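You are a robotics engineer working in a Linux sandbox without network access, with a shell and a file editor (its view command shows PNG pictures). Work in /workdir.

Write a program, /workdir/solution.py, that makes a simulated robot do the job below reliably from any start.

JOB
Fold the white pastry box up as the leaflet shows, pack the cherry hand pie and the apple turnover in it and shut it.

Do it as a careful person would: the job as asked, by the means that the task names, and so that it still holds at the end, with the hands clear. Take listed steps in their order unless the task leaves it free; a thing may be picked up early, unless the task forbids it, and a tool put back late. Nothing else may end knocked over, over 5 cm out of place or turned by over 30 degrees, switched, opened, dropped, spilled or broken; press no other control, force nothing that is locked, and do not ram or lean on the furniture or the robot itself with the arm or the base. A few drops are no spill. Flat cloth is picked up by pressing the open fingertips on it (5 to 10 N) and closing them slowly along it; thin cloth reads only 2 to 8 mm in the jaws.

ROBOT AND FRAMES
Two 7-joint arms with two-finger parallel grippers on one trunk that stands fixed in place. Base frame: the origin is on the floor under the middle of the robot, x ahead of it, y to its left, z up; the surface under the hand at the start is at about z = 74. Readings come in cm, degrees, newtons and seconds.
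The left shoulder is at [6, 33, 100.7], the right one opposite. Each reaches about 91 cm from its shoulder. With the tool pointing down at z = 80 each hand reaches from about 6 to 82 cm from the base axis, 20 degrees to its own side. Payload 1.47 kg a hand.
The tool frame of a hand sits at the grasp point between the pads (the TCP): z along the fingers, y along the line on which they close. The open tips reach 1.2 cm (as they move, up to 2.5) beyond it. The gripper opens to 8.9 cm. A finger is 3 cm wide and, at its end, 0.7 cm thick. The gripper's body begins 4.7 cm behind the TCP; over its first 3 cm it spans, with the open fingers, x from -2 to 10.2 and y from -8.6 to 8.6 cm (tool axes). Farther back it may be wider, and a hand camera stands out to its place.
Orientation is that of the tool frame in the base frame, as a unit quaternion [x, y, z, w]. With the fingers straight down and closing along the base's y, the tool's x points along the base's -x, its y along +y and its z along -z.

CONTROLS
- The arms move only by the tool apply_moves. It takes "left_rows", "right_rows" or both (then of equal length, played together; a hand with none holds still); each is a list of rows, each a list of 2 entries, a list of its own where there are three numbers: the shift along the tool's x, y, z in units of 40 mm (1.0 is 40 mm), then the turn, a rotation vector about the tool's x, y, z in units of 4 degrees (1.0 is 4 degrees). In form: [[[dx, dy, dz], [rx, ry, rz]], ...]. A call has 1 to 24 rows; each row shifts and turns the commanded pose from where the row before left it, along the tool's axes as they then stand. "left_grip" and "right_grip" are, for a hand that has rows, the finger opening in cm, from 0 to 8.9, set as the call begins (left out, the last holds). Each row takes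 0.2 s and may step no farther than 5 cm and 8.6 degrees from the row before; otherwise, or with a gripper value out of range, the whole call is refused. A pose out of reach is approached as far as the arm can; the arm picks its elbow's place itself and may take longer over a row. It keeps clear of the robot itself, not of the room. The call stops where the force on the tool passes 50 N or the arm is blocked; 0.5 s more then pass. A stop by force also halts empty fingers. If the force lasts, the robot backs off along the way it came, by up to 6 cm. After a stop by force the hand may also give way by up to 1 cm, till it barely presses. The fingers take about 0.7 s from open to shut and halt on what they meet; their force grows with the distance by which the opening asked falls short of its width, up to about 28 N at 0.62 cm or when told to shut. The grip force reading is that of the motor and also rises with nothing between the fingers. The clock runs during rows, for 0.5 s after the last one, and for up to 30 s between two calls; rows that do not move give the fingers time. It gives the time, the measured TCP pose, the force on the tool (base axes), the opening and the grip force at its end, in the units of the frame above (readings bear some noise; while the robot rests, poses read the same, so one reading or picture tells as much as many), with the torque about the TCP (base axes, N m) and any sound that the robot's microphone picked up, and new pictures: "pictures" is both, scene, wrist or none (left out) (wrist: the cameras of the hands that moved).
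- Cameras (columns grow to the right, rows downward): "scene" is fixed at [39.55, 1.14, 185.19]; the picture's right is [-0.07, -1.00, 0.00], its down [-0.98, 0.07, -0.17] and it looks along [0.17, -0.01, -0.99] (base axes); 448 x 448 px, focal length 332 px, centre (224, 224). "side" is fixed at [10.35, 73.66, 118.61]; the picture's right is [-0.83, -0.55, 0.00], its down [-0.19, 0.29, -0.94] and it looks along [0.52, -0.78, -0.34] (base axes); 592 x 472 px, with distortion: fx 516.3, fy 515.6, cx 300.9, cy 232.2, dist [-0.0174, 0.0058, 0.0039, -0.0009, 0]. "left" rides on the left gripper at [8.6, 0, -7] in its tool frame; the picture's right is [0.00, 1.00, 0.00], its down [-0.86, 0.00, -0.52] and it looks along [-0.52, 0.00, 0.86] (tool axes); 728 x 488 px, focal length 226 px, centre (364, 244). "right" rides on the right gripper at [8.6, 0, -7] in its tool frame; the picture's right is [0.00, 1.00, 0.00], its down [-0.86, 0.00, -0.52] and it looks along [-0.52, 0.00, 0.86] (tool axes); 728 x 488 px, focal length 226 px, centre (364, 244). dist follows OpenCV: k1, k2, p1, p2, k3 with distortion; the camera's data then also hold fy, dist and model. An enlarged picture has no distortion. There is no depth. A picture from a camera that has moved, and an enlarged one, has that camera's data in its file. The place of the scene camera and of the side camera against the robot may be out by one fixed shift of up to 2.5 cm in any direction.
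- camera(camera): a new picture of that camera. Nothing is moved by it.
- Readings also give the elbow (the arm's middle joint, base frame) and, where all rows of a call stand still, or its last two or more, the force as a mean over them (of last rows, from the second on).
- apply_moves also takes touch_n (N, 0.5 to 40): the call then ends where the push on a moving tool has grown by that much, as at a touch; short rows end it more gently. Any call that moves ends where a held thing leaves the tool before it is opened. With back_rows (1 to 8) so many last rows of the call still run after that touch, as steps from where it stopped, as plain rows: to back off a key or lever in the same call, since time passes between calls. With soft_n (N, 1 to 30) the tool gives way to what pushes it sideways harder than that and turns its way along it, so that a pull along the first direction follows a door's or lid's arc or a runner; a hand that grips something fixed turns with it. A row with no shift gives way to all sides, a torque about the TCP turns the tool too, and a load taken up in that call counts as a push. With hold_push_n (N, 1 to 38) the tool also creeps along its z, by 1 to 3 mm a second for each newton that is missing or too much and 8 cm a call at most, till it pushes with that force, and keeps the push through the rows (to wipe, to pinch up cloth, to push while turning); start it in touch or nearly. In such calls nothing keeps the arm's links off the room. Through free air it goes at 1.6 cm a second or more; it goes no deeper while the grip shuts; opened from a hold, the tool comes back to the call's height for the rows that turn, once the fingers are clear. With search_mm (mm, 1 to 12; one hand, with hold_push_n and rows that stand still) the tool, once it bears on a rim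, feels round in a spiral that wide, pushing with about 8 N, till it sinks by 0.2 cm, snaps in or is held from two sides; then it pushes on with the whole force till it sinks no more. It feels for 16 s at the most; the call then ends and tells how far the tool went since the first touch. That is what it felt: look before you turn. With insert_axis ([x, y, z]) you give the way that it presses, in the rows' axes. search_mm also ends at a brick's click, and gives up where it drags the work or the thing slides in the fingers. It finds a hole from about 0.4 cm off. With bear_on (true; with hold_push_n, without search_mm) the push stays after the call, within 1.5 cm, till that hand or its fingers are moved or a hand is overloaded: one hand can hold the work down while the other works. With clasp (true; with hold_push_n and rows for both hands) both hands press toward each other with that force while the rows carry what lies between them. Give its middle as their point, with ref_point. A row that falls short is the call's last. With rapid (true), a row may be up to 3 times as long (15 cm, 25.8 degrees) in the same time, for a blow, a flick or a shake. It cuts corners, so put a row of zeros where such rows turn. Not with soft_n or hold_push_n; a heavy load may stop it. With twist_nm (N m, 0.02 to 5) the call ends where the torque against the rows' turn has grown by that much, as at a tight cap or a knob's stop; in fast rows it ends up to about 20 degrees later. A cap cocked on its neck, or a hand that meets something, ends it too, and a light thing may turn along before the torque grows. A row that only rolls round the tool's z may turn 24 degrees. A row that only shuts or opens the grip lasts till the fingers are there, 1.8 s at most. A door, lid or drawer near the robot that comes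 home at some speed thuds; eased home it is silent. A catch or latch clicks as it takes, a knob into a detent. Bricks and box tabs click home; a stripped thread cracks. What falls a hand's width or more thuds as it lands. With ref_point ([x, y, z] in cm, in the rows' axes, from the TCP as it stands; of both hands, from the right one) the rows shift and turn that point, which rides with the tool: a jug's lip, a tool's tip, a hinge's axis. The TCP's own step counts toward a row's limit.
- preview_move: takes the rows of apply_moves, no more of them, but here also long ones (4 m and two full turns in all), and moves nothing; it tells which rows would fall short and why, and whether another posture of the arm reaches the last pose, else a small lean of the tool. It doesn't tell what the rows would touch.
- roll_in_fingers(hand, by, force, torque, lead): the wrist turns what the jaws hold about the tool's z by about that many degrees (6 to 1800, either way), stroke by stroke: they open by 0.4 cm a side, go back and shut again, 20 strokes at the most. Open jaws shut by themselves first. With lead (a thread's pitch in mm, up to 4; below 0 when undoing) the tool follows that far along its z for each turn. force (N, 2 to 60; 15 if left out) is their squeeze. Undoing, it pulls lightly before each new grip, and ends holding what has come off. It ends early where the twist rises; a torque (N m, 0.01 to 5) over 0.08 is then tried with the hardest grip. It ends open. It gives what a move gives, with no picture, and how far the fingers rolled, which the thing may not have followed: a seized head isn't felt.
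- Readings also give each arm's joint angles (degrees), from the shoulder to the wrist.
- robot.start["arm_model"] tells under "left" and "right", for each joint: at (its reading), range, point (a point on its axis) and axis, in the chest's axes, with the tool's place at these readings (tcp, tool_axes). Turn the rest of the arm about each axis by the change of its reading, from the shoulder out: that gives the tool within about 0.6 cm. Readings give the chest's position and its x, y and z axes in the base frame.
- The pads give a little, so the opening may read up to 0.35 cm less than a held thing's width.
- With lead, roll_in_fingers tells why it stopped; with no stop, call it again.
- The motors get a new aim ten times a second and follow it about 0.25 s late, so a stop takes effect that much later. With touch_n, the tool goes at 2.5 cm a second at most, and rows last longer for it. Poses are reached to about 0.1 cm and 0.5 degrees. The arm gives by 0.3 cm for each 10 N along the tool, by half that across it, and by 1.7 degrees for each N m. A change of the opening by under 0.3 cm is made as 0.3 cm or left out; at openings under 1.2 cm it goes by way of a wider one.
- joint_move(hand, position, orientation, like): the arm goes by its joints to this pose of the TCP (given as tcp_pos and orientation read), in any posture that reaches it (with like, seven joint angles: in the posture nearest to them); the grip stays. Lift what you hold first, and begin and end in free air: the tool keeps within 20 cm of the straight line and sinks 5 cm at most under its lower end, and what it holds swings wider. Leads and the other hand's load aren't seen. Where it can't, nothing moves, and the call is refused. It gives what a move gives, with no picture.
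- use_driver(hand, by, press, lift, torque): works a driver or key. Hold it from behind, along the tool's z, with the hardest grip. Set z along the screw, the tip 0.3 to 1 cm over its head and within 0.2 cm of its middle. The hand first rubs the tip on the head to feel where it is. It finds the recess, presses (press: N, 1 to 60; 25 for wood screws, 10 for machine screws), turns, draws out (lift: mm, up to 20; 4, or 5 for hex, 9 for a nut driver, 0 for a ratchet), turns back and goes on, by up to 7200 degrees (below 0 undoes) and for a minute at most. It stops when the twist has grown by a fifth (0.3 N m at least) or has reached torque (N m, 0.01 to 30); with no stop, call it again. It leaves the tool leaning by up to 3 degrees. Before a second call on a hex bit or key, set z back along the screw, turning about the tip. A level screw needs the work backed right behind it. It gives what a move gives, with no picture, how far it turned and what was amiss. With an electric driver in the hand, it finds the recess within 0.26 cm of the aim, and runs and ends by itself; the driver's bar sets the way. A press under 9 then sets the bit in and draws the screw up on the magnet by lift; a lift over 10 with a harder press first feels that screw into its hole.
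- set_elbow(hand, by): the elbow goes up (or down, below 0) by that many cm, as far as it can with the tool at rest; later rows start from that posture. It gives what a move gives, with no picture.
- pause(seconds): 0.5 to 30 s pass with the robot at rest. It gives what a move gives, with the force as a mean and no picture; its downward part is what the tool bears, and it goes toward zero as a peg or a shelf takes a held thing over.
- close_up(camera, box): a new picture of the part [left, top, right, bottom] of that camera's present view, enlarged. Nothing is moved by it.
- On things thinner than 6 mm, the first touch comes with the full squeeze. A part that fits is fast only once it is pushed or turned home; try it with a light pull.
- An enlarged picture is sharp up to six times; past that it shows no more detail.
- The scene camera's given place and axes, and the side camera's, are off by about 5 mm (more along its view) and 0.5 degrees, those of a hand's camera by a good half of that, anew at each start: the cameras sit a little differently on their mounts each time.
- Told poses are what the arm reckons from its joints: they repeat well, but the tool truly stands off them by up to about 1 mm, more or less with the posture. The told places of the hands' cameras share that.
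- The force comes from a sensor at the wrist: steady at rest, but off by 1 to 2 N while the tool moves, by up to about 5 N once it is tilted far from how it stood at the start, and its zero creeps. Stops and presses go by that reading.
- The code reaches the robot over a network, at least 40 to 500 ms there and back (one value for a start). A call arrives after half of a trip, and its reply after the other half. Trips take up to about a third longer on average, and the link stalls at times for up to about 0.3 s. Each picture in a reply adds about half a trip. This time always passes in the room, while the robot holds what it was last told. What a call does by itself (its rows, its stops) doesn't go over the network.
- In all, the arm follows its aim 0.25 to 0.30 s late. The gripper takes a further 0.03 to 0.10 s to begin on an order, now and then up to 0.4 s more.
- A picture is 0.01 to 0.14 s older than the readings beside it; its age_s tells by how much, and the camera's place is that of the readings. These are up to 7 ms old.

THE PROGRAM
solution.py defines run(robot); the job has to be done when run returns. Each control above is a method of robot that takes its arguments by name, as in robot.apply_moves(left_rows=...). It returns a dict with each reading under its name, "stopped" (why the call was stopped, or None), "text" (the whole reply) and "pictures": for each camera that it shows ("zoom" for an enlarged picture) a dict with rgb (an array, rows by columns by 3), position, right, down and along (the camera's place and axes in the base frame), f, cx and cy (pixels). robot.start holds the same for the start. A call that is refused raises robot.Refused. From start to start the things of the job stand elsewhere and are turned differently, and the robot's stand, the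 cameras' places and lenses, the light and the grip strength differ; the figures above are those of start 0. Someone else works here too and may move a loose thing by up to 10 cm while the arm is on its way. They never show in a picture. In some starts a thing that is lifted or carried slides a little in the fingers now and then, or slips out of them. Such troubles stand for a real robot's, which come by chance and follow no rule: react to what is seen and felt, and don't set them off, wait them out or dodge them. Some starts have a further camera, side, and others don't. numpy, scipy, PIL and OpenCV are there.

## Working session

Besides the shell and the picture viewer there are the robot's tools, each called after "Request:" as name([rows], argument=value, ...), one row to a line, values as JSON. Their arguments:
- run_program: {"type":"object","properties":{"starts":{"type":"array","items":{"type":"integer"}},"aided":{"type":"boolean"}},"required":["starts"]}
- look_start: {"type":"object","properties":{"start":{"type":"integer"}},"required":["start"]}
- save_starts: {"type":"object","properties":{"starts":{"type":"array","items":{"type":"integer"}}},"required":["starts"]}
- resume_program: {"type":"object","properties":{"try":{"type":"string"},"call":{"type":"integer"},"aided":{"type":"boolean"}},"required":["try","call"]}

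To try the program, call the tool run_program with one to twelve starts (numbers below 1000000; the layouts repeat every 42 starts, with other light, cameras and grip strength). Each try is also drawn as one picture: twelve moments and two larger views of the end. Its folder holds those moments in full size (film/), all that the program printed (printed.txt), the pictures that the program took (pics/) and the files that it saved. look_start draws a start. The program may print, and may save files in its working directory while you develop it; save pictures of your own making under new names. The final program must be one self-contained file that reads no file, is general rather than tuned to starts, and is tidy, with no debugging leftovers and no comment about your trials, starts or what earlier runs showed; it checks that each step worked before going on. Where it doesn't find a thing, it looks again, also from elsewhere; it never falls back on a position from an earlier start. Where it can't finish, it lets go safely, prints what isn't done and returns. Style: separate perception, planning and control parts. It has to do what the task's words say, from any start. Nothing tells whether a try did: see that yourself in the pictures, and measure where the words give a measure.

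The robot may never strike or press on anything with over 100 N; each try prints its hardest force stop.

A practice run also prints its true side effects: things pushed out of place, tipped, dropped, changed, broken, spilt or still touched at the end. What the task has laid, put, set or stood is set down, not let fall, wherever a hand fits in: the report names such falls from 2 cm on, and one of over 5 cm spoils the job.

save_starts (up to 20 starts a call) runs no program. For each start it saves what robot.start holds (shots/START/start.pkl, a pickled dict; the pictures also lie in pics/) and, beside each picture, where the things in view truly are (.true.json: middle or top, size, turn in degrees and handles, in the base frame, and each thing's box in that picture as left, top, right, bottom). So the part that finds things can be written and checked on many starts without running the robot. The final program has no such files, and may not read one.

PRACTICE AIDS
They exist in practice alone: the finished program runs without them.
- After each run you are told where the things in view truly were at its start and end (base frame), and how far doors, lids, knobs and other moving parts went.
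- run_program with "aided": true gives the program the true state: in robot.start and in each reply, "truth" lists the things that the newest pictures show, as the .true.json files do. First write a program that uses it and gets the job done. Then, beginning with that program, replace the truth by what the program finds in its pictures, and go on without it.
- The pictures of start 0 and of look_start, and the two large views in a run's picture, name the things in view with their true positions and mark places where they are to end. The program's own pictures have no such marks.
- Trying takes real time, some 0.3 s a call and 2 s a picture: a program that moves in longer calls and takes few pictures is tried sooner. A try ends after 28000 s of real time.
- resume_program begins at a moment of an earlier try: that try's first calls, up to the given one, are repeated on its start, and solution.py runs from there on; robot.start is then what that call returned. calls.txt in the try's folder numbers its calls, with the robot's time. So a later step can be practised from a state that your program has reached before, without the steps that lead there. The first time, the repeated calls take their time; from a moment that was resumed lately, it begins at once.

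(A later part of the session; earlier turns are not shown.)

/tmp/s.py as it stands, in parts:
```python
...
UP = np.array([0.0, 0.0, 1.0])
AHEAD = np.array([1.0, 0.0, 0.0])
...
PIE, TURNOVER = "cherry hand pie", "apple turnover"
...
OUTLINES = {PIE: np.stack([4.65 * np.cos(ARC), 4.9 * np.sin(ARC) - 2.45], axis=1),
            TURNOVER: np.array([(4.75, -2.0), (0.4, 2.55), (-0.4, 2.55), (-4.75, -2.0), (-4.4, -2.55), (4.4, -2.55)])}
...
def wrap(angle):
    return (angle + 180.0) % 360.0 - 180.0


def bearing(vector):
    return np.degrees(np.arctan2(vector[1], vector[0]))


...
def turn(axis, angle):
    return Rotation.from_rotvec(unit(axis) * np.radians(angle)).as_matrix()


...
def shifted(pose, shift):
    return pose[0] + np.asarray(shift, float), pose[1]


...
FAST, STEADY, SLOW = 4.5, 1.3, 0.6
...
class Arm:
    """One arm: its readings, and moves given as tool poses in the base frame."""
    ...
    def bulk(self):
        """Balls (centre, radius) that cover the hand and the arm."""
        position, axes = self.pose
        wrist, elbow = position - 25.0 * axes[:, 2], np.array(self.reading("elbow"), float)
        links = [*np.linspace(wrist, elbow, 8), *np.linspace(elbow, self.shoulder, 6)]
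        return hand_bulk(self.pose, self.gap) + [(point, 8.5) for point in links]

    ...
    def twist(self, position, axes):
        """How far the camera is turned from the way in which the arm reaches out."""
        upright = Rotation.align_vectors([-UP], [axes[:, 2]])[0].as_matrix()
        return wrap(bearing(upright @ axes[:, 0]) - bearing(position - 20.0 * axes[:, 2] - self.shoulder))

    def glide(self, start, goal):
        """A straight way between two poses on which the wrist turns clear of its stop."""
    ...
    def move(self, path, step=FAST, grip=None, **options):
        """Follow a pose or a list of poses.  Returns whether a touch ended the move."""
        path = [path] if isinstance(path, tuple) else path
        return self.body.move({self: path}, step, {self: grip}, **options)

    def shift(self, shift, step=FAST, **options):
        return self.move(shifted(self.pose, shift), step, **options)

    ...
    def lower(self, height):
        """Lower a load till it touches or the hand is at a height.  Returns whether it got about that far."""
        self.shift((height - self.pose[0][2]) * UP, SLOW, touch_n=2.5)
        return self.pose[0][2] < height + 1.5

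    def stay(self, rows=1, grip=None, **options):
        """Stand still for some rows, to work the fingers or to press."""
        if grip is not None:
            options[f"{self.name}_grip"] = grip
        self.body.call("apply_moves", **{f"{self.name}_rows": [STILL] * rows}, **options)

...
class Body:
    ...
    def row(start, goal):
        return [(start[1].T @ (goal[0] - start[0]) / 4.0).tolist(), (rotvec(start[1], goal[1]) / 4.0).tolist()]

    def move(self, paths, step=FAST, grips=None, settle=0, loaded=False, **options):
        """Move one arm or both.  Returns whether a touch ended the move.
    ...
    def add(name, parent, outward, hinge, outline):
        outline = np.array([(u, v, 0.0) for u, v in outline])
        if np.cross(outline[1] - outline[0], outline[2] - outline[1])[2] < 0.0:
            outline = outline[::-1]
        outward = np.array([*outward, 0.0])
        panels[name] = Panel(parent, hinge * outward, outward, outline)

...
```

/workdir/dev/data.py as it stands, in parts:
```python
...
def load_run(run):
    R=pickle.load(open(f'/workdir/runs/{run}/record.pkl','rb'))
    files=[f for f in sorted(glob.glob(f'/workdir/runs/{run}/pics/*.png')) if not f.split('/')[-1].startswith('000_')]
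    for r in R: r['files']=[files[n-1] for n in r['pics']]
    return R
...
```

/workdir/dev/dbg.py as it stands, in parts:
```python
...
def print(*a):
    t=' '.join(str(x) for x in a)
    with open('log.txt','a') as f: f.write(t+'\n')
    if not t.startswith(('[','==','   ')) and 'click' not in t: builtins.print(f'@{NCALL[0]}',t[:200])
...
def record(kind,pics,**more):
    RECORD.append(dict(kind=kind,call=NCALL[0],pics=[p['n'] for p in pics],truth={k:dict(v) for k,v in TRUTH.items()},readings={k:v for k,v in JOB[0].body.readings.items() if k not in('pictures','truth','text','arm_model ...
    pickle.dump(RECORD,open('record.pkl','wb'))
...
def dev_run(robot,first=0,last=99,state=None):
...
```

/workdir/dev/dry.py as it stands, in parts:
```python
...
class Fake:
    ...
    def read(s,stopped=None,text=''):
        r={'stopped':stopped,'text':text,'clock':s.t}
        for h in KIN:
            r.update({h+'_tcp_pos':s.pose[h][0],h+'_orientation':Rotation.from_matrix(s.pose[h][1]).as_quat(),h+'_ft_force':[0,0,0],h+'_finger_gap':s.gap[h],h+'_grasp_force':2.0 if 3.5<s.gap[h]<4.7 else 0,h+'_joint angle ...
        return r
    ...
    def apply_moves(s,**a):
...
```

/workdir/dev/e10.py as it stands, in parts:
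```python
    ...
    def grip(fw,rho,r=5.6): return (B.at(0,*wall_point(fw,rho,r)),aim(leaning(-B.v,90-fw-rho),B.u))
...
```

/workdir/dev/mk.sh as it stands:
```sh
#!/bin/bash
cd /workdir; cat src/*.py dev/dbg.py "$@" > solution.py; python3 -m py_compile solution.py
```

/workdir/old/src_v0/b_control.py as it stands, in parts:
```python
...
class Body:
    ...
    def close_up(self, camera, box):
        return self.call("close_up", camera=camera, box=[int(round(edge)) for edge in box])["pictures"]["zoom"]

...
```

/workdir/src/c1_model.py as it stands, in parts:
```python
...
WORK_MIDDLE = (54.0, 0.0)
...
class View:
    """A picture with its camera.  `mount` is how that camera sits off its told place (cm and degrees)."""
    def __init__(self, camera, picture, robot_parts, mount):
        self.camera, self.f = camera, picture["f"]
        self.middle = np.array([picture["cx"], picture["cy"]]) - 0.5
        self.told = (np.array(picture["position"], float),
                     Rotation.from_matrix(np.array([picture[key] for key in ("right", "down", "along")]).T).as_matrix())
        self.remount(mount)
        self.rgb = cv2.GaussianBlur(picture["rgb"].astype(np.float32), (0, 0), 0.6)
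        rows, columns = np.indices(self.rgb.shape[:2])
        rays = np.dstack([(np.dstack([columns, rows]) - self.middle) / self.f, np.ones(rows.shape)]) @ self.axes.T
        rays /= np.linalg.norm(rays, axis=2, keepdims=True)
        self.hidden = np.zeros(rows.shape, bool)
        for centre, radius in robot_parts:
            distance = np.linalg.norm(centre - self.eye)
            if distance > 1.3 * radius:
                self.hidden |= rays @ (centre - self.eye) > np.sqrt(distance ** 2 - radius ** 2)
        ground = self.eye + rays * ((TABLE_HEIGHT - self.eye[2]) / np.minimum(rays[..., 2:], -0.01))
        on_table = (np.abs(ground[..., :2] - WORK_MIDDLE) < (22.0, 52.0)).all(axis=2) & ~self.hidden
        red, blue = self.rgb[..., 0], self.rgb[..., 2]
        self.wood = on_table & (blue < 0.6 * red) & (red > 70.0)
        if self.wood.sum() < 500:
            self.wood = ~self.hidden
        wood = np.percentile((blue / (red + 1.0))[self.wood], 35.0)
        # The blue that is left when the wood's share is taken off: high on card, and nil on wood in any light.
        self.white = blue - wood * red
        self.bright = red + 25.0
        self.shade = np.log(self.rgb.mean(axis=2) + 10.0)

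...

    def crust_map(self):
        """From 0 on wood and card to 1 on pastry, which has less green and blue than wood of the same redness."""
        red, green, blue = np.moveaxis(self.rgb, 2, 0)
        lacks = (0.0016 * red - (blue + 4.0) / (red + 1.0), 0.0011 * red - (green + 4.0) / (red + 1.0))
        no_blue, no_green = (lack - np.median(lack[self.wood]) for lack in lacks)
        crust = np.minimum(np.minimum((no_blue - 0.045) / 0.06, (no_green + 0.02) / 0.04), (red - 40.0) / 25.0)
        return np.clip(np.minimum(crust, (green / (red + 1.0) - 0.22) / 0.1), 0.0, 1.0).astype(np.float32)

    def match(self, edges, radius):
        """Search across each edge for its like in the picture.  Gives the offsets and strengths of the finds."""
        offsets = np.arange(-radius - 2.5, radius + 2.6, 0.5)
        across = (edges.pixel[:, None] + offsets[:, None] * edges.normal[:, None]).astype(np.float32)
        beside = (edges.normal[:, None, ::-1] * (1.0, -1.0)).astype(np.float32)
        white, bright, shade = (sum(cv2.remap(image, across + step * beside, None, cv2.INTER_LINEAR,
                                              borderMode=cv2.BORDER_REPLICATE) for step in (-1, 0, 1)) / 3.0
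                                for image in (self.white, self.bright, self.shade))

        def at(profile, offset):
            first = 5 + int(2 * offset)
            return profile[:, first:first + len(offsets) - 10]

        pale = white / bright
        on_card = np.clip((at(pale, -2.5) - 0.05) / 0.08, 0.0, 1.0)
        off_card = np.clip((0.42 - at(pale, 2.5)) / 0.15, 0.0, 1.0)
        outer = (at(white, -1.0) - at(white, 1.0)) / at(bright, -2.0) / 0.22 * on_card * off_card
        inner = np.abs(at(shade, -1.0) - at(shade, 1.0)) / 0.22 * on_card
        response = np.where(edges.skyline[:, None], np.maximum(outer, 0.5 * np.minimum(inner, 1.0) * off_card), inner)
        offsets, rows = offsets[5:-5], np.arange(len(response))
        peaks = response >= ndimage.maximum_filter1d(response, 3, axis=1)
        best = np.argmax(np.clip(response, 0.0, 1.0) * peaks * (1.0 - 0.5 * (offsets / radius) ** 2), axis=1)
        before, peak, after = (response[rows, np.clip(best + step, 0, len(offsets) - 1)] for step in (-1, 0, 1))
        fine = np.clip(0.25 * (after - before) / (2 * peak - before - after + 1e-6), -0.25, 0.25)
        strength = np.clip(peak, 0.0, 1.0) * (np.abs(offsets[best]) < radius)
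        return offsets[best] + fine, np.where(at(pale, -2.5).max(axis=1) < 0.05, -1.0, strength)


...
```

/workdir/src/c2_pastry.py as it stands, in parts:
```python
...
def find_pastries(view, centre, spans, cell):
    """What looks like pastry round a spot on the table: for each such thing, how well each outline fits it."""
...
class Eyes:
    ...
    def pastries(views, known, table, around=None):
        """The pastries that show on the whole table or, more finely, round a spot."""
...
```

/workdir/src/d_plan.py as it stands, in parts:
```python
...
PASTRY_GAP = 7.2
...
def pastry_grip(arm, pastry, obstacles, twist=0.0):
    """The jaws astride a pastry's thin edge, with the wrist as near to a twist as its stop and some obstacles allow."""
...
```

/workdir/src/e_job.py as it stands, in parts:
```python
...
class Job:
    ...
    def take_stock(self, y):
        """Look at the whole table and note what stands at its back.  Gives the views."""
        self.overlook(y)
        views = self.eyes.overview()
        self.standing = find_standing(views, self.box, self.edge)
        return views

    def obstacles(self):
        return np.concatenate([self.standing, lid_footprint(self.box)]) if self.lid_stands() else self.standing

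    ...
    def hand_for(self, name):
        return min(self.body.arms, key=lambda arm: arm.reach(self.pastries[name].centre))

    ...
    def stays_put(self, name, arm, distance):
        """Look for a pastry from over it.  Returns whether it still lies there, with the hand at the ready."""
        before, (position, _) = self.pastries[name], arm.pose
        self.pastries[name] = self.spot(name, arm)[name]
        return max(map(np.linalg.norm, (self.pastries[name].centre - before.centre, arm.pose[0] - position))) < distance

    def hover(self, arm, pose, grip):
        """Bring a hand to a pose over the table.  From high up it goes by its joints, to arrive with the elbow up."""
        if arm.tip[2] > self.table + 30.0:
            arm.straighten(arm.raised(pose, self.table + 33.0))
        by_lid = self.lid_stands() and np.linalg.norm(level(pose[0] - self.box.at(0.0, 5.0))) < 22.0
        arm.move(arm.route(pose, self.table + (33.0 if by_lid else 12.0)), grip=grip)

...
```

```bash
cd /workdir; python3 - <<'EOF'
import re
p='src/c1_model.py'; s=open(p).read()
old=s[s.index("    def crust_map(self):"):s.index("    def match(self, edges, radius):")]
new='''    def over_wood(self, image):
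        """How far an image exceeds what is usual on the wood, both on the whole table and nearby."""
        usual = np.median(image[self.wood])
        nearby = ndimage.median_filter(np.where(self.brown, image, usual)[4::8, 4::8], 21)
        return image - np.maximum(cv2.resize(nearby, image.shape[::-1]), usual)

    def crust_map(self):
        """From 0 on wood and card to 1 on pastry, which has less green and blue than wood of the same redness."""
        red, green, blue = np.moveaxis(self.rgb, 2, 0)
        no_blue = self.over_wood(0.0016 * red - (blue + 4.0) / (red + 1.0))
        no_green = 0.0011 * red - (green + 4.0) / (red + 1.0)
        no_green -= np.median(no_green[self.wood])
        crust = np.minimum(np.minimum((no_blue - 0.045) / 0.06, (no_green + 0.02) / 0.04), (red - 40.0) / 25.0)
        return np.clip(np.minimum(crust, (green / (red + 1.0) - 0.22) / 0.1), 0.0, 1.0).astype(np.float32)

'''
s=s.replace(old,new)
s=s.replace('''        on_table = (np.abs(ground[..., :2] - WORK_MIDDLE) < (22.0, 52.0)).all(axis=2) & ~self.hidden
        red, blue = self.rgb[..., 0], self.rgb[..., 2]
        self.wood = on_table & (blue < 0.6 * red) & (red > 70.0)
''','''        red, blue = self.rgb[..., 0], self.rgb[..., 2]
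        self.brown = (blue < 0.6 * red) & (red > 70.0) & ~self.hidden
        self.wood = self.brown & (np.abs(ground[..., :2] - WORK_MIDDLE) < (22.0, 52.0)).all(axis=2)
''')
open(p,'w').write(s)
EOF
cat > dev/pt.py <<'EOF'
"""pastry finder on recorded views: old crust map against the present one"""
import sys,pickle,glob
exec(open('/workdir/dev/off2.py').read())
from data import load_run,pic
def old_map(self):
    red, green, blue = np.moveaxis(self.rgb, 2, 0)
    lacks = (0.0016 * red - (blue + 4.0) / (red + 1.0), 0.0011 * red - (green + 4.0) / (red + 1.0))
    no_blue, no_green = (lack - np.median(lack[self.wood]) for lack in lacks)
    crust = np.minimum(np.minimum((no_blue - 0.045) / 0.06, (no_green + 0.02) / 0.04), (red - 40.0) / 25.0)
    return np.clip(np.minimum(crust, (green / (red + 1.0) - 0.22) / 0.1), 0.0, 1.0).astype(np.float32)
new_map=View.crust_map
class FB: pass
def views_of(r):
    b=FB(); b.readings=r['readings']; parts=[x for n,s in(('left',1),('right',-1)) for x in Arm(b,n,s).bulk()]
    return [View(p['name'],p,parts,np.array(r.get('mounts',{}).get(p['name'],np.zeros(6)))) for p in map(pic,r['files'])]
if __name__=='__main__':
  out=[]
  for f in sorted(glob.glob('/workdir/runs/*/record.pkl'),reverse=True):
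    run=f.split('/')[-2]
    if int(run[:3])<56 or hash(int(run.split('start')[1]))%2!=int(sys.argv[1]): continue
    try: R=load_run(run)
    except Exception as e: print(run,e); continue
    n=0
    for r in R:
        if r['kind']!='pastries' or PIE not in r['truth'] or TURNOVER not in r['truth']: continue
        n+=1
        if n>12 or (r['around'] is None and n>2): continue
        V=views_of(r); res=[]
        for m in(old_map,new_map):
            View.crust_map=m; row=[]
            for v in V:
                c,sp,cell=((62.,0.),(40.,62.),0.35) if r['around'] is None else (r['around'][:2],(13.,13.),0.18)
                F=find_pastries(v,np.array([*c,74.]),sp,cell); sc={}; false=0
                for fits in F:
                    d={k:np.linalg.norm(fits[k][1].centre[:2]-r['truth'][k]['centre'][:2]) for k in OUTLINES}; k=min(d,key=d.get)
                    if d[k]<3.5: sc[k]=(float(fits[k][0]),float(d[k]),float(wrap(bearing(fits[k][1].direction)-r['truth'][k]['yaw'])),float(fits[k][0]-fits[PIE if k==TURNOVER else TURNOVER][0]))
                    else: false=max(false,max(float(x[0]) for x in fits.values()))
                row.append((v.camera,sc,false))
            res.append(row)
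        out.append((run,r['call'],r['around'] is None,res)); pickle.dump(out,open(f'/tmp/pt{sys.argv[1]}.pkl','wb'))
EOF
(python3 dev/pt.py 0 > /tmp/pt0.log 2>&1 &) ; (python3 dev/pt.py 1 > /tmp/pt1.log 2>&1 &)
cat > solution.py <<'EOF'
STILL=[[0,0,0],[0,0,0]]
def run(robot):
    for n,g in ((2,5.8),(2,5.5),(2,5.2),(2,4.9),(2,4.6),(3,None),(2,4.3),(2,4.0),(3,None),(2,5.5)):
        a={} if g is None else {'left_grip':g}
        r=robot.apply_moves(left_rows=[STILL]*n,**a)
        print(g,r['clock'],r['left_finger_gap'],r['left_grasp_force'],r['left_ft_force'],r['stopped'])
    print(r['text'])
    robot.apply_moves(left_rows=[[[0,0,-1],[0,0,0]]]*2,pictures='wrist')
EOF
sleep 20; cat /tmp/pt0.log /tmp/pt1.log
```

```text
(no output)
```

Request:
resume_program(try="071_start28", call=348, aided=true)

```text
start 28: the program ran to its end; ended at 823 s after 11 calls; force stops 0; side effects: pie cherry broken; picture: runs/072_start28/film.png
truly, at the start (base frame, cm): white pastry box middle [51.3, -0.3, 74.1], turned 0.0 degrees; cherry hand pie middle [71.6, 33.6, 75.0], turned -9.0 degrees; white pastry box inside top [51.3, -0.2, 74.2], turned 0.0 degrees; apple turnover middle [63.1, -32.4, 75.0], turned 146.0 degrees; white pastry box right lid wing middle [62.4, 23.0, 74.1], turned to 0.0 degrees (shut 90.0, open 0.0); white pastry box lid flap middle [51.6, 33.5, 74.1], turned to 0.0 degrees (shut 90.0, open 0.0); white pastry box lid middle [51.5, 22.7, 74.1], turned to 0.0 degrees (shut 90.0, open 0.0); white pastry box right back ear middle [63.2, 11.2, 74.1], turned to 0.0 degrees (shut 90.0, open 0.0); white pastry box back wall middle [51.4, 11.4, 74.1], turned to -0.0 degrees (shut 90.0, open 0.0); white pastry box left lid wing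 middle [40.6, 23.1, 74.1], turned to 0.0 degrees (shut 90.0, open 0.0); white pastry box left front ear middle [39.4, -11.9, 74.1], turned to -0.0 degrees (shut 90.0, open 0.0); white pastry box inner wall middle [51.2, -17.8, 74.1], turned to -0.0 degrees (shut 90.0, open 0.0); white pastry box wall top middle [51.2, -14.9, 74.1], turned to -0.0 degrees (shut 90.0, open 0.0); white pastry box left back ear middle [39.6, 11.4, 74.1], turned to 0.0 degrees (shut 90.0, open 0.0); white pastry box front wall middle [51.2, -12.0, 74.1], turned to -0.0 degrees (shut 90.0, open 0.0); leaflet middle [80.8, 4.4, 87.3], turned -87.0 degrees
truly, at the end (base frame, cm): white pastry box middle [39.1, -9.9, 74.1], turned -1.0 degrees; cherry hand pie middle [71.7, 33.6, 75.0], turned -9.0 degrees; white pastry box inside top [39.1, -9.8, 74.2], turned -1.0 degrees; apple turnover middle [63.1, -32.4, 75.0], turned 146.0 degrees; currants jar middle [87.5, 58.0, 80.2], turned -95.0 degrees; leaflet middle [80.8, 4.4, 87.3], turned -87.0 degrees; white pastry box wall top middle [38.9, -18.6, 79.5], turned to 84.4 degrees (shut 90.0, open 0.0); white pastry box right lid wing middle [47.8, 1.9, 87.2], turned to 94.1 degrees (shut 90.0, open 0.0); white pastry box right front ear middle [45.1, -18.7, 76.8], turned to 89.6 degrees (shut 90.0, open 0.0); white pastry box front wall middle [38.9, -18.9, 76.8], turned to 89.5 degrees (shut 90.0, open 0.0); white pastry box inner wall middle [38.9, -18.3, 76.9], turned to 94.8 degrees (shut 90.0, open 0.0); white pastry box left front ear middle [32.8, -18.5, 76.7], turned to 89.6 degrees (shut 90.0, open 0.0); white pastry box lid middle [39.3, 4.1, 86.5], turned to 36.2 degrees (shut 90.0, open 0.0); white pastry box right back ear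 middle [45.4, -1.3, 76.8], turned to 90.5 degrees (shut 90.0, open 0.0); white pastry box lid flap middle [39.3, 3.6, 96.5], turned to 57.7 degrees (shut 90.0, open 0.0)
truly, parts that move: white pastry box right lid wing turns from 90 (shut) to 0 (open) degrees: 0 at the start, 0 to 170 on the way, 94.1 at the end; white pastry box lid flap turns from 90 (shut) to 0 (open) degrees: 0 at the start, 0 to 109.8 on the way, 57.7 at the end; white pastry box lid turns from 90 (shut) to 0 (open) degrees: 0 at the start, -2.1 to 70.4 on the way, 36.2 at the end; white pastry box right back ear turns from 90 (shut) to 0 (open) degrees: 0 at the start, -76.7 to 167.4 on the way, 90.5 at the end; white pastry box back wall turns from 90 (shut) to 0 (open) degrees: -0 at the start, -0.3 to 90.5 on the way, 45.3 at the end; white pastry box left lid wing turns from 90 (shut) to 0 (open) degrees: 0 at the start, 0 to 171.2 on the way, 94.6 at the end; white pastry box left front ear turns from 90 (shut) to 0 (open) degrees: -0 at the start, -80.4 to 145.8 on the way, 89.6 at the end; white pastry box inner wall turns from 90 (shut) to 0 (open) degrees: -0 at the start, -0.8 to 138.7 on the way, 94.8 at the end
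5.8 808.9 5.81 0.0 [0.0, 0.3, 0.6] None
5.5 810.0 5.54 0.1 [0.2, 0.3, 0.3] None
5.2 811.1 5.19 0.1 [0.4, 0.3, 0.4] None
4.9 812.2 4.91 0.1 [-0.1, 0.1, 0.5] None
4.6 813.8 4.68 1.3 [0.1, -0.2, 0.8] stopped in row 2 (left hand): the held thing left the tool; the commanded pose is now the measured one
None 815.1 4.64 1.0 [0.0, 0.1, 0.6] None
4.3 817.0 4.37 1.4 [-1.3, 0.1, 1.9] stopped in row 2 (left hand): the held thing left the tool; the commanded pose is now the measured one
4.0 818.6 4.13 4.1 [-0.2, 0.0, 1.9] stopped in row 2 (left hand): the held thing left the tool; the commanded pose is now the measured one
None 819.9 4.1 3.0 [-0.4, -0.5, 1.3] None
5.5 821.3 5.42 0.0 [-0.2, 0.1, 0.0] None
clock: 821.3
left_tcp_pos: [71.87, 33.6, 76.38]
left_orientation: [0.997, -0.079, 0.001, 0.0]
left_ft_force: [-0.2, 0.1, 0.0]
left_mean force: [0.01, -0.1, 0.41]
left_torque: [0.0, -0.04, 0.01]
left_finger_gap: 5.42
left_grasp_force: 0.0
left_joint angles: [-0.1, 50.9, -0.6, 75.5, 0.6, 53.6, -9.9]
left_elbow: [31.99, 33.11, 115.09]
right_tcp_pos: [45.02, -38.0, 112.02]
right_orientation: [0.956, -0.001, 0.293, 0.002]
right_ft_force: [0.7, -0.5, 0.3]
right_mean force: [0.78, -0.61, 0.28]
right_torque: [0.04, 0.12, 0.04]
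right_finger_gap: 0.0
right_grasp_force: 21.3
right_joint angles: [16.5, -45.0, -19.2, 140.5, -17.0, 49.1, 5.9]
right_elbow: [-10.01, -39.51, 124.89]
left joints allow a turn about the tool's z of: [190.0, -210.0]
chest position: [0.01, -0.02, 100.69]
chest axes: [[1.0, 0.0, 0.0], [0.0, 1.0, 0.0], [0.0, 0.0, 1.0]]
```

```bash
cd /workdir; cat > solution.py <<'EOF'
STILL=[[0,0,0],[0,0,0]]
def run(robot):
    def go(rows,g=None,**k):
        if g is not None: k['left_grip']=g
        r=robot.apply_moves(left_rows=rows,**k)
        return f"{g or ''}>{r['left_finger_gap']}/{r['left_grasp_force']}/z{r['left_ft_force'][2]}{'!' if r['stopped'] else ''}"
    def up(d): return [[[0,0,-d/4],[0,0,0]],STILL]
    out=[go([STILL]*2,g) for g in (5.8,5.5,5.2,4.9,4.6)]+[go([STILL]*3)]
    out+=[go(up(0.5)),go(up(0.7))]
    out+=[go([STILL]*2,4.3),go([STILL]*3),go([STILL]*3)]
    out+=[go(up(3.0))]
    r=robot.camera(camera='left'); 
    out+=[go(up(-4.2)),go([STILL]*2,5.5)]
    print(' '.join(out))
    go([[[0,0,-1],[0,0,0]]]*2)
EOF
cat /tmp/pt0.log /tmp/pt1.log; ps aux | grep pt.py | wc -l
```

```text
1
```

Request:
resume_program(try="071_start28", call=348)

```text
start 28: the program ran to its end; ended at 827 s after 16 calls; force stops 0; side effects: none; picture: runs/073_start28/film.png
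truly, at the start (base frame, cm): white pastry box middle [51.3, -0.3, 74.1], turned 0.0 degrees; cherry hand pie middle [71.6, 33.6, 75.0], turned -9.0 degrees; white pastry box inside top [51.3, -0.2, 74.2], turned 0.0 degrees; apple turnover middle [63.1, -32.4, 75.0], turned 146.0 degrees; white pastry box right lid wing middle [62.4, 23.0, 74.1], turned to 0.0 degrees (shut 90.0, open 0.0); white pastry box lid flap middle [51.6, 33.5, 74.1], turned to 0.0 degrees (shut 90.0, open 0.0); white pastry box lid middle [51.5, 22.7, 74.1], turned to 0.0 degrees (shut 90.0, open 0.0); white pastry box right back ear middle [63.2, 11.2, 74.1], turned to 0.0 degrees (shut 90.0, open 0.0); white pastry box back wall middle [51.4, 11.4, 74.1], turned to -0.0 degrees (shut 90.0, open 0.0); white pastry box left lid wing middle [40.6, 23.1, 74.1], turned to 0.0 degrees (shut 90.0, open 0.0); white pastry box left front ear middle [39.4, -11.9, 74.1], turned to -0.0 degrees (shut 90.0, open 0.0); white pastry box inner wall middle [51.2, -17.8, 74.1], turned to -0.0 degrees (shut 90.0, open 0.0); white pastry box wall top middle [51.2, -14.9, 74.1], turned to -0.0 degrees (shut 90.0, open 0.0); white pastry box left back ear middle [39.6, 11.4, 74.1], turned to 0.0 degrees (shut 90.0, open 0.0); white pastry box front wall middle [51.2, -12.0, 74.1], turned to -0.0 degrees (shut 90.0, open 0.0); leaflet middle [80.8, 4.4, 87.3], turned -87.0 degrees
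truly, at the end (base frame, cm): white pastry box middle [39.1, -9.9, 74.1], turned -1.0 degrees; cherry hand pie middle [71.8, 33.7, 75.0], turned -9.0 degrees; white pastry box inside top [39.1, -9.8, 74.2], turned -1.0 degrees; apple turnover middle [63.1, -32.4, 75.0], turned 146.0 degrees; currants jar middle [87.5, 58.0, 80.2], turned -95.0 degrees; leaflet middle [80.8, 4.4, 87.3], turned -87.0 degrees; white pastry box wall top middle [38.9, -18.6, 79.5], turned to 84.4 degrees (shut 90.0, open 0.0); white pastry box right lid wing middle [47.8, 1.9, 87.2], turned to 94.1 degrees (shut 90.0, open 0.0); white pastry box front wall middle [38.9, -18.9, 76.8], turned to 89.5 degrees (shut 90.0, open 0.0); white pastry box lid middle [39.3, 4.1, 86.5], turned to 36.2 degrees (shut 90.0, open 0.0); white pastry box right back ear middle [45.4, -1.3, 76.8], turned to 90.5 degrees (shut 90.0, open 0.0); white pastry box lid flap middle [39.3, 3.6, 96.5], turned to 57.7 degrees (shut 90.0, open 0.0)
truly, parts that move: white pastry box right lid wing turns from 90 (shut) to 0 (open) degrees: 0 at the start, 0 to 94.1 on the way, 94.1 at the end; white pastry box lid flap turns from 90 (shut) to 0 (open) degrees: 0 at the start, 0 to 57.7 on the way, 57.7 at the end; white pastry box lid turns from 90 (shut) to 0 (open) degrees: 0 at the start, 0 to 36.2 on the way, 36.2 at the end; white pastry box right back ear turns from 90 (shut) to 0 (open) degrees: 0 at the start, 0 to 90.5 on the way, 90.5 at the end; white pastry box back wall turns from 90 (shut) to 0 (open) degrees: -0 at the start, -0 to -0 on the way, -0 at the end; white pastry box left lid wing turns from 90 (shut) to 0 (open) degrees: 0 at the start, 0 to 0 on the way, 0 at the end; white pastry box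 left front ear turns from 90 (shut) to 0 (open) degrees: -0 at the start, -0 to -0 on the way, -0 at the end; white pastry box inner wall turns from 90 (shut) to 0 (open) degrees: -0 at the start, -0 to -0 on the way, -0 at the end
5.8>5.81/0.0/z0.6 5.5>5.54/0.1/z0.3 5.2>5.19/0.1/z0.4 4.9>4.91/0.1/z0.5 4.6>4.68/1.3/z0.8! >4.64/1.0/z0.6 >4.64/0.8/z-0.4 >4.64/1.4/z0.0 4.3>4.29/0.1/z0.2! >4.29/0.2/z0.1 >4.29/0.0/z0.3 >4.29/0.1/z0.5 >4.41/3.1/z7.7 5.5>5.5/0.0/z0.3
```

```bash
cd /workdir; cat > solution.py <<'EOF'
STILL=[[0,0,0],[0,0,0]]
def run(robot):
    def go(rows,g=None,**k):
        if g is not None: k['left_grip']=g
        r=robot.apply_moves(left_rows=rows,**k); go.r=r
        return f"{g or ''}>{r['left_finger_gap']}/{r['left_grasp_force']}/z{r['left_ft_force'][2]}{'!' if r['stopped'] else ''}"
    def up(d): return [[[0,0,-d/4],[0,0,0]],STILL]
    go([STILL]*2,5.5); z0=76.38
    robot.close_up(camera='left',box=[264,200,464,380])
    for dz in (-0.12,-0.12,-0.22,-0.22,0.15,0.3,0.0):
        go(up(z0+dz-go.r['left_tcp_pos'][2]))
        out=[go([STILL]*2,g) for g in (5.2,4.9,4.6)]+[go([STILL]*3),go([STILL]*2,4.3),go([STILL]*3)]
        robot.close_up(camera='left',box=[264,200,464,380])
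        print(dz,go.r['left_tcp_pos'][2],' '.join(out)); go([STILL]*2,5.5)
    go([[[0,0,-1],[0,0,0]]]*2)
EOF
python3 - <<'EOF'
import pickle,numpy as np
R=sum((pickle.load(open(f'/tmp/pt{i}.pkl','rb')) for i in(0,1)),[])
print(len(R))
for wide in(True,False):
  for m in(0,1):
    S=[(v[0],k,*x) for run,c,w,res in R if w==wide for v in res[m] for k,x in v[1].items()]
    F=[v[2] for run,c,w,res in R if w==wide for v in res[m]]
    a=np.array([s[2:] for s in S]); print(wide,m,len(S),'score pct',np.percentile(a[:,0],[0,1,5,50]).round(1),'err',np.percentile(a[:,1],[50,95,100]).round(2),'ang',np.percentile(abs(a[:,2]),[50,95,100]).round(),'margin',np.percentile(a[:,3],[0,5,50]).round(1),'false',np.percentile(F,[50,90,99,100]).round(1))
for run,c,w,res in R:
    for a,b in zip(*res):
        for k in set(a[1])|set(b[1]):
            x,y=(z[1].get(k,(0,))[0] for z in(a,b))
            if abs(x-y)>3: print(run,c,w,a[0],k,round(x,1),round(y,1))
EOF
```

```text
284
True 0 378 score pct [ 7.5 12.5 22.7 27.2] err [0.55 2.   3.21] ang [  2.   7. 130.] margin [-7.7 -4.4  5.4] false [ 0.   0.   0.  11.7]
True 1 378 score pct [ 6.7 11.8 22.6 27.1] err [0.55 2.   3.21] ang [  2.   7. 130.] margin [-7.6 -3.7  5.5] false [ 0.   0.   0.  11.7]
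False 0 228 score pct [ 8.2 13.3 18.6 26.3] err [0.22 0.42 2.67] ang [2. 4. 5.] margin [-1.4  1.6  6.6] false [ 0.   0.  12.4 26.3]
False 1 230 score pct [13.2 13.9 19.1 26.2] err [0.22 0.44 2.67] ang [2. 4. 5.] margin [-1.4  1.6  6.7] false [ 0.   0.   0.  25.7]
071_start22 402 False right apple turnover 22.5 25.6
063_start10 414 False right apple turnover 19.0 22.1
071_start27 350 False left cherry hand pie 0 31.8
071_start27 357 False left cherry hand pie 8.7 31.4
071_start27 364 False left cherry hand pie 0 31.6
071_start27 371 False left cherry hand pie 8.2 31.8
071_start23 387 False right apple turnover 20.5 25.5
067_start45 47 False left cherry hand pie 27.3 31.4
067_start45 368 False left cherry hand pie 25.2 31.3
056_start3 42 False left cherry hand pie 27.2 31.1
```

Request:
resume_program(try="071_start28", call=348)

```text
start 28: the program ran to its end; ended at 888 s after 66 calls; force stops 0; side effects: none; picture: runs/074_start28/film.png
truly, at the start (base frame, cm): white pastry box middle [51.3, -0.3, 74.1], turned 0.0 degrees; cherry hand pie middle [71.6, 33.6, 75.0], turned -9.0 degrees; white pastry box inside top [51.3, -0.2, 74.2], turned 0.0 degrees; apple turnover middle [63.1, -32.4, 75.0], turned 146.0 degrees; white pastry box right lid wing middle [62.4, 23.0, 74.1], turned to 0.0 degrees (shut 90.0, open 0.0); white pastry box lid flap middle [51.6, 33.5, 74.1], turned to 0.0 degrees (shut 90.0, open 0.0); white pastry box lid middle [51.5, 22.7, 74.1], turned to 0.0 degrees (shut 90.0, open 0.0); white pastry box right back ear middle [63.2, 11.2, 74.1], turned to 0.0 degrees (shut 90.0, open 0.0); white pastry box back wall middle [51.4, 11.4, 74.1], turned to -0.0 degrees (shut 90.0, open 0.0); white pastry box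 left lid wing middle [40.6, 23.1, 74.1], turned to 0.0 degrees (shut 90.0, open 0.0); white pastry box left front ear middle [39.4, -11.9, 74.1], turned to -0.0 degrees (shut 90.0, open 0.0); white pastry box inner wall middle [51.2, -17.8, 74.1], turned to -0.0 degrees (shut 90.0, open 0.0); white pastry box wall top middle [51.2, -14.9, 74.1], turned to -0.0 degrees (shut 90.0, open 0.0); white pastry box left back ear middle [39.6, 11.4, 74.1], turned to 0.0 degrees (shut 90.0, open 0.0); white pastry box front wall middle [51.2, -12.0, 74.1], turned to -0.0 degrees (shut 90.0, open 0.0); leaflet middle [80.8, 4.4, 87.3], turned -87.0 degrees
truly, at the end (base frame, cm): white pastry box middle [39.1, -9.9, 74.1], turned -1.0 degrees; cherry hand pie middle [72.2, 33.7, 75.0], turned -9.0 degrees; white pastry box inside top [39.1, -9.8, 74.2], turned -1.0 degrees; apple turnover middle [63.1, -32.4, 75.0], turned 146.0 degrees; currants jar middle [87.5, 58.0, 80.2], turned -95.0 degrees; leaflet middle [80.8, 4.4, 87.3], turned -87.0 degrees; white pastry box wall top middle [38.9, -18.6, 79.5], turned to 84.4 degrees (shut 90.0, open 0.0); white pastry box right lid wing middle [47.8, 1.9, 87.2], turned to 94.1 degrees (shut 90.0, open 0.0); white pastry box front wall middle [38.9, -18.9, 76.8], turned to 89.5 degrees (shut 90.0, open 0.0); white pastry box lid middle [39.3, 4.1, 86.5], turned to 36.2 degrees (shut 90.0, open 0.0); white pastry box right back ear middle [45.4, -1.3, 76.8], turned to 90.5 degrees (shut 90.0, open 0.0); white pastry box lid flap middle [39.3, 3.6, 96.5], turned to 57.7 degrees (shut 90.0, open 0.0)
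truly, parts that move: white pastry box right lid wing turns from 90 (shut) to 0 (open) degrees: 0 at the start, 0 to 94.1 on the way, 94.1 at the end; white pastry box lid flap turns from 90 (shut) to 0 (open) degrees: 0 at the start, 0 to 57.7 on the way, 57.7 at the end; white pastry box lid turns from 90 (shut) to 0 (open) degrees: 0 at the start, 0 to 36.2 on the way, 36.2 at the end; white pastry box right back ear turns from 90 (shut) to 0 (open) degrees: 0 at the start, 0 to 90.5 on the way, 90.5 at the end; white pastry box back wall turns from 90 (shut) to 0 (open) degrees: -0 at the start, -0 to -0 on the way, -0 at the end; white pastry box left lid wing turns from 90 (shut) to 0 (open) degrees: 0 at the start, 0 to 0 on the way, 0 at the end; white pastry box left front ear turns from 90 (shut) to 0 (open) degrees: -0 at the start, -0 to -0 on the way, -0 at the end; white pastry box inner wall turns from 90 (shut) to 0 (open) degrees: -0 at the start, -0 to -0 on the way, -0 at the end
-0.12 76.37 5.2>5.19/0.1/z0.5 4.9>4.91/0.1/z0.2 4.6>4.68/1.7/z0.8! >4.64/1.6/z0.4 4.3>4.45/3.8/z1.5! >4.37/2.3/z0.6
-0.12 76.41 5.2>5.15/0.0/z0.4 4.9>4.84/0.1/z1.2 4.6>4.29/3.3/z1.3! >4.64/0.2/z-0.2 4.3>4.41/3.0/z0.4! >4.37/1.7/z0.1
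-0.22 76.4 5.2>5.19/0.1/z3.3 4.9>4.88/0.0/z4.0 4.6>4.64/0.7/z1.6! >4.64/0.6/z-0.2 4.3>4.21/3.1/z1.3 >4.21/2.9/z1.6
-0.22 76.36 5.2>5.19/0.4/z2.8 4.9>4.91/0.0/z3.8 4.6>4.64/0.4/z1.7! >4.64/1.0/z0.5 4.3>4.37/2.6/z1.2 >4.37/2.3/z1.4
0.15 76.49 5.2>5.23/0.1/z0.5 4.9>4.91/0.0/z0.4 4.6>4.45/1.5/z0.8 >4.45/1.4/z1.3 4.3>4.45/4.2/z0.4! >4.37/1.9/z0.3
0.3 76.6 5.2>5.15/0.1/z0.5 4.9>4.84/0.0/z0.6 4.6>4.6/0.8/z0.8 >4.6/1.4/z1.0 4.3>4.41/2.7/z0.5! >4.37/1.8/z-0.1!
0.0 76.42 5.2>5.23/0.1/z0.7 4.9>4.91/0.0/z0.5 4.6>4.64/0.5/z0.5 >4.68/0.4/z0.6 4.3>4.21/2.9/z1.7 >4.21/2.9/z1.8
```

```bash
cd /workdir; cat > dev/g1.py <<'EOF'
STILL=[[0,0,0],[0,0,0]]
def run(robot):
    def go(rows,g=None,**k):
        if g is not None: k[HAND+'_grip']=g
        r=robot.apply_moves(**{HAND+'_rows':rows},**k); go.r=r
        return f"{g or ''}>{r[HAND+'_finger_gap']}/{r[HAND+'_grasp_force']}{'!' if r['stopped'] else ''}"
    def to(z): return [[[0,0,-(z-go.r[HAND+'_tcp_pos'][2])/4],[0,0,0]],STILL]
    go([STILL]*2,5.8); z0=76.40
    for seq in SEQS:
        out=[go([STILL]*2,g)+' '+go([STILL]*3) for g in seq]
        out+=['lift',go(to(z0+1.2))]
        go([[[0.5,0,0],[0,0,0]]]*2+[[[-0.5,0,0],[0,0,0]]]*2); out+=[go([STILL]*2)]
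        if go.r[HAND+'_grasp_force']>0.6: go(to(z0))
        go([STILL]*2,5.8); go(to(z0))
        print(' '.join(out))
    go([[[0,0,-1],[0,0,0]]]*2)
EOF
(echo "HAND='left'; SEQS=[(4.4,)]*8"; cat dev/g1.py) > solution.py
```

```text
(no output)
```

Request:
resume_program(try="071_start28", call=348)

```text
start 28: the program ran to its end; ended at 896 s after 66 calls; force stops 0; side effects: none; picture: runs/075_start28/film.png
truly, at the start (base frame, cm): white pastry box middle [51.3, -0.3, 74.1], turned 0.0 degrees; cherry hand pie middle [71.6, 33.6, 75.0], turned -9.0 degrees; white pastry box inside top [51.3, -0.2, 74.2], turned 0.0 degrees; apple turnover middle [63.1, -32.4, 75.0], turned 146.0 degrees; white pastry box right lid wing middle [62.4, 23.0, 74.1], turned to 0.0 degrees (shut 90.0, open 0.0); white pastry box lid flap middle [51.6, 33.5, 74.1], turned to 0.0 degrees (shut 90.0, open 0.0); white pastry box lid middle [51.5, 22.7, 74.1], turned to 0.0 degrees (shut 90.0, open 0.0); white pastry box right back ear middle [63.2, 11.2, 74.1], turned to 0.0 degrees (shut 90.0, open 0.0); white pastry box back wall middle [51.4, 11.4, 74.1], turned to -0.0 degrees (shut 90.0, open 0.0); white pastry box left lid wing middle [40.6, 23.1, 74.1], turned to 0.0 degrees (shut 90.0, open 0.0); white pastry box left front ear middle [39.4, -11.9, 74.1], turned to -0.0 degrees (shut 90.0, open 0.0); white pastry box inner wall middle [51.2, -17.8, 74.1], turned to -0.0 degrees (shut 90.0, open 0.0); white pastry box wall top middle [51.2, -14.9, 74.1], turned to -0.0 degrees (shut 90.0, open 0.0); white pastry box left back ear middle [39.6, 11.4, 74.1], turned to 0.0 degrees (shut 90.0, open 0.0); white pastry box front wall middle [51.2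, -12.0, 74.1], turned to -0.0 degrees (shut 90.0, open 0.0); leaflet middle [80.8, 4.4, 87.3], turned -87.0 degrees
truly, at the end (base frame, cm): white pastry box middle [39.1, -9.9, 74.1], turned -1.0 degrees; cherry hand pie middle [71.8, 33.6, 75.0], turned -9.0 degrees; white pastry box inside top [39.1, -9.8, 74.2], turned -1.0 degrees; apple turnover middle [63.1, -32.4, 75.0], turned 146.0 degrees; currants jar middle [87.5, 58.0, 80.2], turned -95.0 degrees; leaflet middle [80.8, 4.4, 87.3], turned -87.0 degrees; white pastry box wall top middle [38.9, -18.6, 79.5], turned to 84.4 degrees (shut 90.0, open 0.0); white pastry box right lid wing middle [47.8, 1.9, 87.2], turned to 94.1 degrees (shut 90.0, open 0.0); white pastry box front wall middle [38.9, -18.9, 76.8], turned to 89.5 degrees (shut 90.0, open 0.0); white pastry box lid middle [39.3, 4.1, 86.5], turned to 36.2 degrees (shut 90.0, open 0.0); white pastry box right back ear middle [45.4, -1.3, 76.8], turned to 90.5 degrees (shut 90.0, open 0.0); white pastry box lid flap middle [39.3, 3.6, 96.5], turned to 57.7 degrees (shut 90.0, open 0.0)
truly, parts that move: white pastry box right lid wing turns from 90 (shut) to 0 (open) degrees: 0 at the start, 0 to 94.1 on the way, 94.1 at the end; white pastry box lid flap turns from 90 (shut) to 0 (open) degrees: 0 at the start, 0 to 57.7 on the way, 57.7 at the end; white pastry box lid turns from 90 (shut) to 0 (open) degrees: 0 at the start, 0 to 36.2 on the way, 36.2 at the end; white pastry box right back ear turns from 90 (shut) to 0 (open) degrees: 0 at the start, 0 to 90.5 on the way, 90.5 at the end; white pastry box back wall turns from 90 (shut) to 0 (open) degrees: -0 at the start, -0 to -0 on the way, -0 at the end; white pastry box left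 lid wing turns from 90 (shut) to 0 (open) degrees: 0 at the start, 0 to 0 on the way, 0 at the end; white pastry box left front ear turns from 90 (shut) to 0 (open) degrees: -0 at the start, -0 to -0 on the way, -0 at the end; white pastry box inner wall turns from 90 (shut) to 0 (open) degrees: -0 at the start, -0 to -0 on the way, -0 at the end
4.4>4.68/1.0! >4.52/3.9! lift >4.49/1.8 >4.49/1.4
4.4>4.45/1.4 >4.45/2.0 lift >4.45/1.6 >4.45/2.4
4.4>4.45/1.1! >4.49/1.4 lift >4.49/1.5 >4.49/1.1
4.4>4.45/2.2 >4.45/1.6 lift >4.45/1.6 >4.45/1.5
4.4>4.52/1.7! >4.33/3.1 lift >4.33/2.4 >4.33/2.3
4.4>4.49/1.4! >4.49/1.3 lift >4.49/1.2 >4.49/1.4
4.4>4.45/2.2 >4.45/2.0 lift >4.45/1.5 >4.45/1.4
4.4>4.29/2.7 >4.33/2.2 lift >4.29/2.8 >4.29/3.0
```

```bash
cd /workdir; (echo "HAND='left'; SEQS=[(4.15,)]*8"; cat dev/g1.py) > solution.py
```

```text
(no output)
```

Request:
resume_program(try="071_start28", call=348)

```text
start 28: the program ran to its end; ended at 894 s after 65 calls; force stops 0; side effects: pie cherry broken; picture: runs/076_start28/film.png
truly, at the start (base frame, cm): white pastry box middle [51.3, -0.3, 74.1], turned 0.0 degrees; cherry hand pie middle [71.6, 33.6, 75.0], turned -9.0 degrees; white pastry box inside top [51.3, -0.2, 74.2], turned 0.0 degrees; apple turnover middle [63.1, -32.4, 75.0], turned 146.0 degrees; white pastry box right lid wing middle [62.4, 23.0, 74.1], turned to 0.0 degrees (shut 90.0, open 0.0); white pastry box lid flap middle [51.6, 33.5, 74.1], turned to 0.0 degrees (shut 90.0, open 0.0); white pastry box lid middle [51.5, 22.7, 74.1], turned to 0.0 degrees (shut 90.0, open 0.0); white pastry box right back ear middle [63.2, 11.2, 74.1], turned to 0.0 degrees (shut 90.0, open 0.0); white pastry box back wall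 middle [51.4, 11.4, 74.1], turned to -0.0 degrees (shut 90.0, open 0.0); white pastry box left lid wing middle [40.6, 23.1, 74.1], turned to 0.0 degrees (shut 90.0, open 0.0); white pastry box left front ear middle [39.4, -11.9, 74.1], turned to -0.0 degrees (shut 90.0, open 0.0); white pastry box inner wall middle [51.2, -17.8, 74.1], turned to -0.0 degrees (shut 90.0, open 0.0); white pastry box wall top middle [51.2, -14.9, 74.1], turned to -0.0 degrees (shut 90.0, open 0.0); white pastry box left back ear middle [39.6, 11.4, 74.1], turned to 0.0 degrees (shut 90.0, open 0.0); white pastry box front wall middle [51.2, -12.0, 74.1], turned to -0.0 degrees (shut 90.0, open 0.0); leaflet middle [80.8, 4.4, 87.3], turned -87.0 degrees
truly, at the end (base frame, cm): white pastry box middle [39.1, -9.9, 74.1], turned -1.0 degrees; cherry hand pie middle [71.7, 33.5, 75.0], turned -9.0 degrees; white pastry box inside top [39.1, -9.8, 74.2], turned -1.0 degrees; apple turnover middle [63.1, -32.4, 75.0], turned 146.0 degrees; currants jar middle [87.5, 58.0, 80.2], turned -95.0 degrees; leaflet middle [80.8, 4.4, 87.3], turned -87.0 degrees; white pastry box wall top middle [38.9, -18.6, 79.5], turned to 84.4 degrees (shut 90.0, open 0.0); white pastry box right lid wing middle [47.8, 1.9, 87.2], turned to 94.1 degrees (shut 90.0, open 0.0); white pastry box front wall middle [38.9, -18.9, 76.8], turned to 89.5 degrees (shut 90.0, open 0.0); white pastry box lid middle [39.3, 4.1, 86.5], turned to 36.2 degrees (shut 90.0, open 0.0); white pastry box right back ear middle [45.4, -1.3, 76.8], turned to 90.5 degrees (shut 90.0, open 0.0); white pastry box lid flap middle [39.3, 3.6, 96.5], turned to 57.7 degrees (shut 90.0, open 0.0)
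truly, parts that move: white pastry box right lid wing turns from 90 (shut) to 0 (open) degrees: 0 at the start, 0 to 94.1 on the way, 94.1 at the end; white pastry box lid flap turns from 90 (shut) to 0 (open) degrees: 0 at the start, 0 to 57.7 on the way, 57.7 at the end; white pastry box lid turns from 90 (shut) to 0 (open) degrees: 0 at the start, 0 to 36.2 on the way, 36.2 at the end; white pastry box right back ear turns from 90 (shut) to 0 (open) degrees: 0 at the start, 0 to 90.5 on the way, 90.5 at the end; white pastry box back wall turns from 90 (shut) to 0 (open) degrees: -0 at the start, -0 to -0 on the way, -0 at the end; white pastry box left lid wing turns from 90 (shut) to 0 (open) degrees: 0 at the start, 0 to 0 on the way, 0 at the end; white pastry box left front ear turns from 90 (shut) to 0 (open) degrees: -0 at the start, -0 to -0 on the way, -0 at the end; white pastry box inner wall turns from 90 (shut) to 0 (open) degrees: -0 at the start, -0 to -0 on the way, -0 at the end
4.15>4.29/4.2 >4.29/4.1 lift >4.29/3.9 >4.29/4.1
4.15>4.29/3.6! >4.21/2.4 lift >4.21/1.9 >4.21/2.6
4.15>4.21/2.1 >4.21/1.7 lift >4.21/2.5 >4.21/2.5
4.15>4.29/3.2! >4.25/2.2 lift >4.25/2.6 >4.25/2.1
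4.15>4.21/2.1 >4.21/3.0 lift >4.21/1.9 >4.21/2.6
4.15>4.41/4.1! >4.29/1.8! lift >4.1/0.0 >4.1/0.1
4.15>4.21/1.8 >4.21/2.7 lift >4.21/2.4 >4.21/2.3
4.15>4.1/2.7 >4.1/2.8 lift >4.1/3.7 >4.1/3.3
```

```bash
cd /workdir; python3 - <<'EOF'
import pickle,glob,json,numpy as np
D={}
for f in sorted(glob.glob('runs/*/record.pkl')):
    R=pickle.load(open(f,'rb')); s=int(f.split('start')[1].split('/')[0])
    v=[r['readings'][h+'_grasp_force'] for r in R for h in('left','right') if 'readings' in r and r['readings'][h+'_finger_gap']<0.05]
    if v: D[s]=round(float(np.median(v)),1)
print(sorted(D.items(),key=lambda x:x[1]))
S={}
for f in glob.glob('shots/*/*.true.json')+glob.glob('shots/*/*/*.true.json')+glob.glob('pics/*.true.json'):
    j=json.load(open(f))
    for t in (j if isinstance(j,list) else j.get('things',[])):
        if t['name'] in('cherry hand pie','apple turnover'): S.setdefault(t['name'],set()).add(tuple(t['size']))
print(S)
EOF
```

```text
[(10, 15.9), (27, 16.1), (17, 16.8), (16, 17.8), (8, 19.9), (28, 20.8), (52, 21.3), (6, 21.4), (11, 21.5), (20, 22.0), (3, 22.2), (14, 22.2), (15, 22.2), (18, 22.3), (45, 22.3), (2, 22.4), (9, 22.4), (5, 22.4), (23, 22.4), (0, 22.5), (7, 22.5), (12, 22.5), (48, 22.5), (22, 22.5), (1, 22.6), (19, 22.6), (13, 22.6), (58, 22.6), (24, 22.6), (29, 22.6), (4, 22.7)]
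{'cherry hand pie': {(9.3, 4.9, 2.0)}, 'apple turnover': {(9.5, 5.1, 2.0)}}
```

```bash
cd /workdir; python3 - <<'EOF'
import pickle,subprocess
st=pickle.load(open('/workdir/runs/071_start28/states.pkl','rb'))[9]
def clean(x):
    if isinstance(x,dict): return {k:clean(v) for k,v in x.items()}
    if isinstance(x,(list,tuple)): return [clean(v) for v in x]
    if hasattr(x,'item'): return x.item()
    return x
open('dev/g2.py','w').write(f"ST={clean(st)!r}\n"+'''
def trial(job,arm,name,seq,dz=0.0):
    job.hover(arm,shifted(pastry_grip(arm,job.pastries[name],job.obstacles(),0.0),10*UP),PASTRY_GAP)
    job.stays_put(name,arm,2.5); grip=shifted(pastry_grip(arm,job.pastries[name],job.obstacles(),arm.twist(*arm.pose)),dz*UP)
    arm.move(arm.glide(arm.pose,shifted(grip,7*UP)),2.5); arm.move(grip,SLOW,touch_n=2.5)
    out=[]
    def note(t=''): out.append(f"{t}>{arm.gap}/{arm.squeeze}{'!' if job.body.readings['stopped'] else ''}")
    arm.stay(2,grip=5.8)
    for g in seq: arm.stay(2,grip=g); note(g)
    arm.stay(4); note()
    arm.shift(1.2*UP,2.0); note('lift'); p=arm.pose
    arm.move([shifted(p,-4*AHEAD),(p[0],p[1]@turn(UP,30)),p],2.0); note()
    if arm.squeeze>0.6: arm.lower(grip[0][2])
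    arm.stay(2,grip=5.8); arm.shift(8*UP); builtins.print(dz,' '.join(out))
def run(robot):
    dev_run(robot,9,8,ST); job=JOB[0]; job.body.left.shift(12*UP); job.take_stock(38.0)
    for name,seq,dz in SEQS: trial(job,job.hand_for(name),name,seq,dz)
''')
open('/tmp/h.py','w').write("SEQS=[(TURNOVER,(4.6,),0.)]*6+[(TURNOVER,(5.2,4.9,4.6),0.)]*6+[(TURNOVER,(4.7,),0.)]*5\n")
subprocess.run(['dev/mk.sh','/tmp/h.py','dev/g2.py'])
EOF
```

```text
(no output)
```

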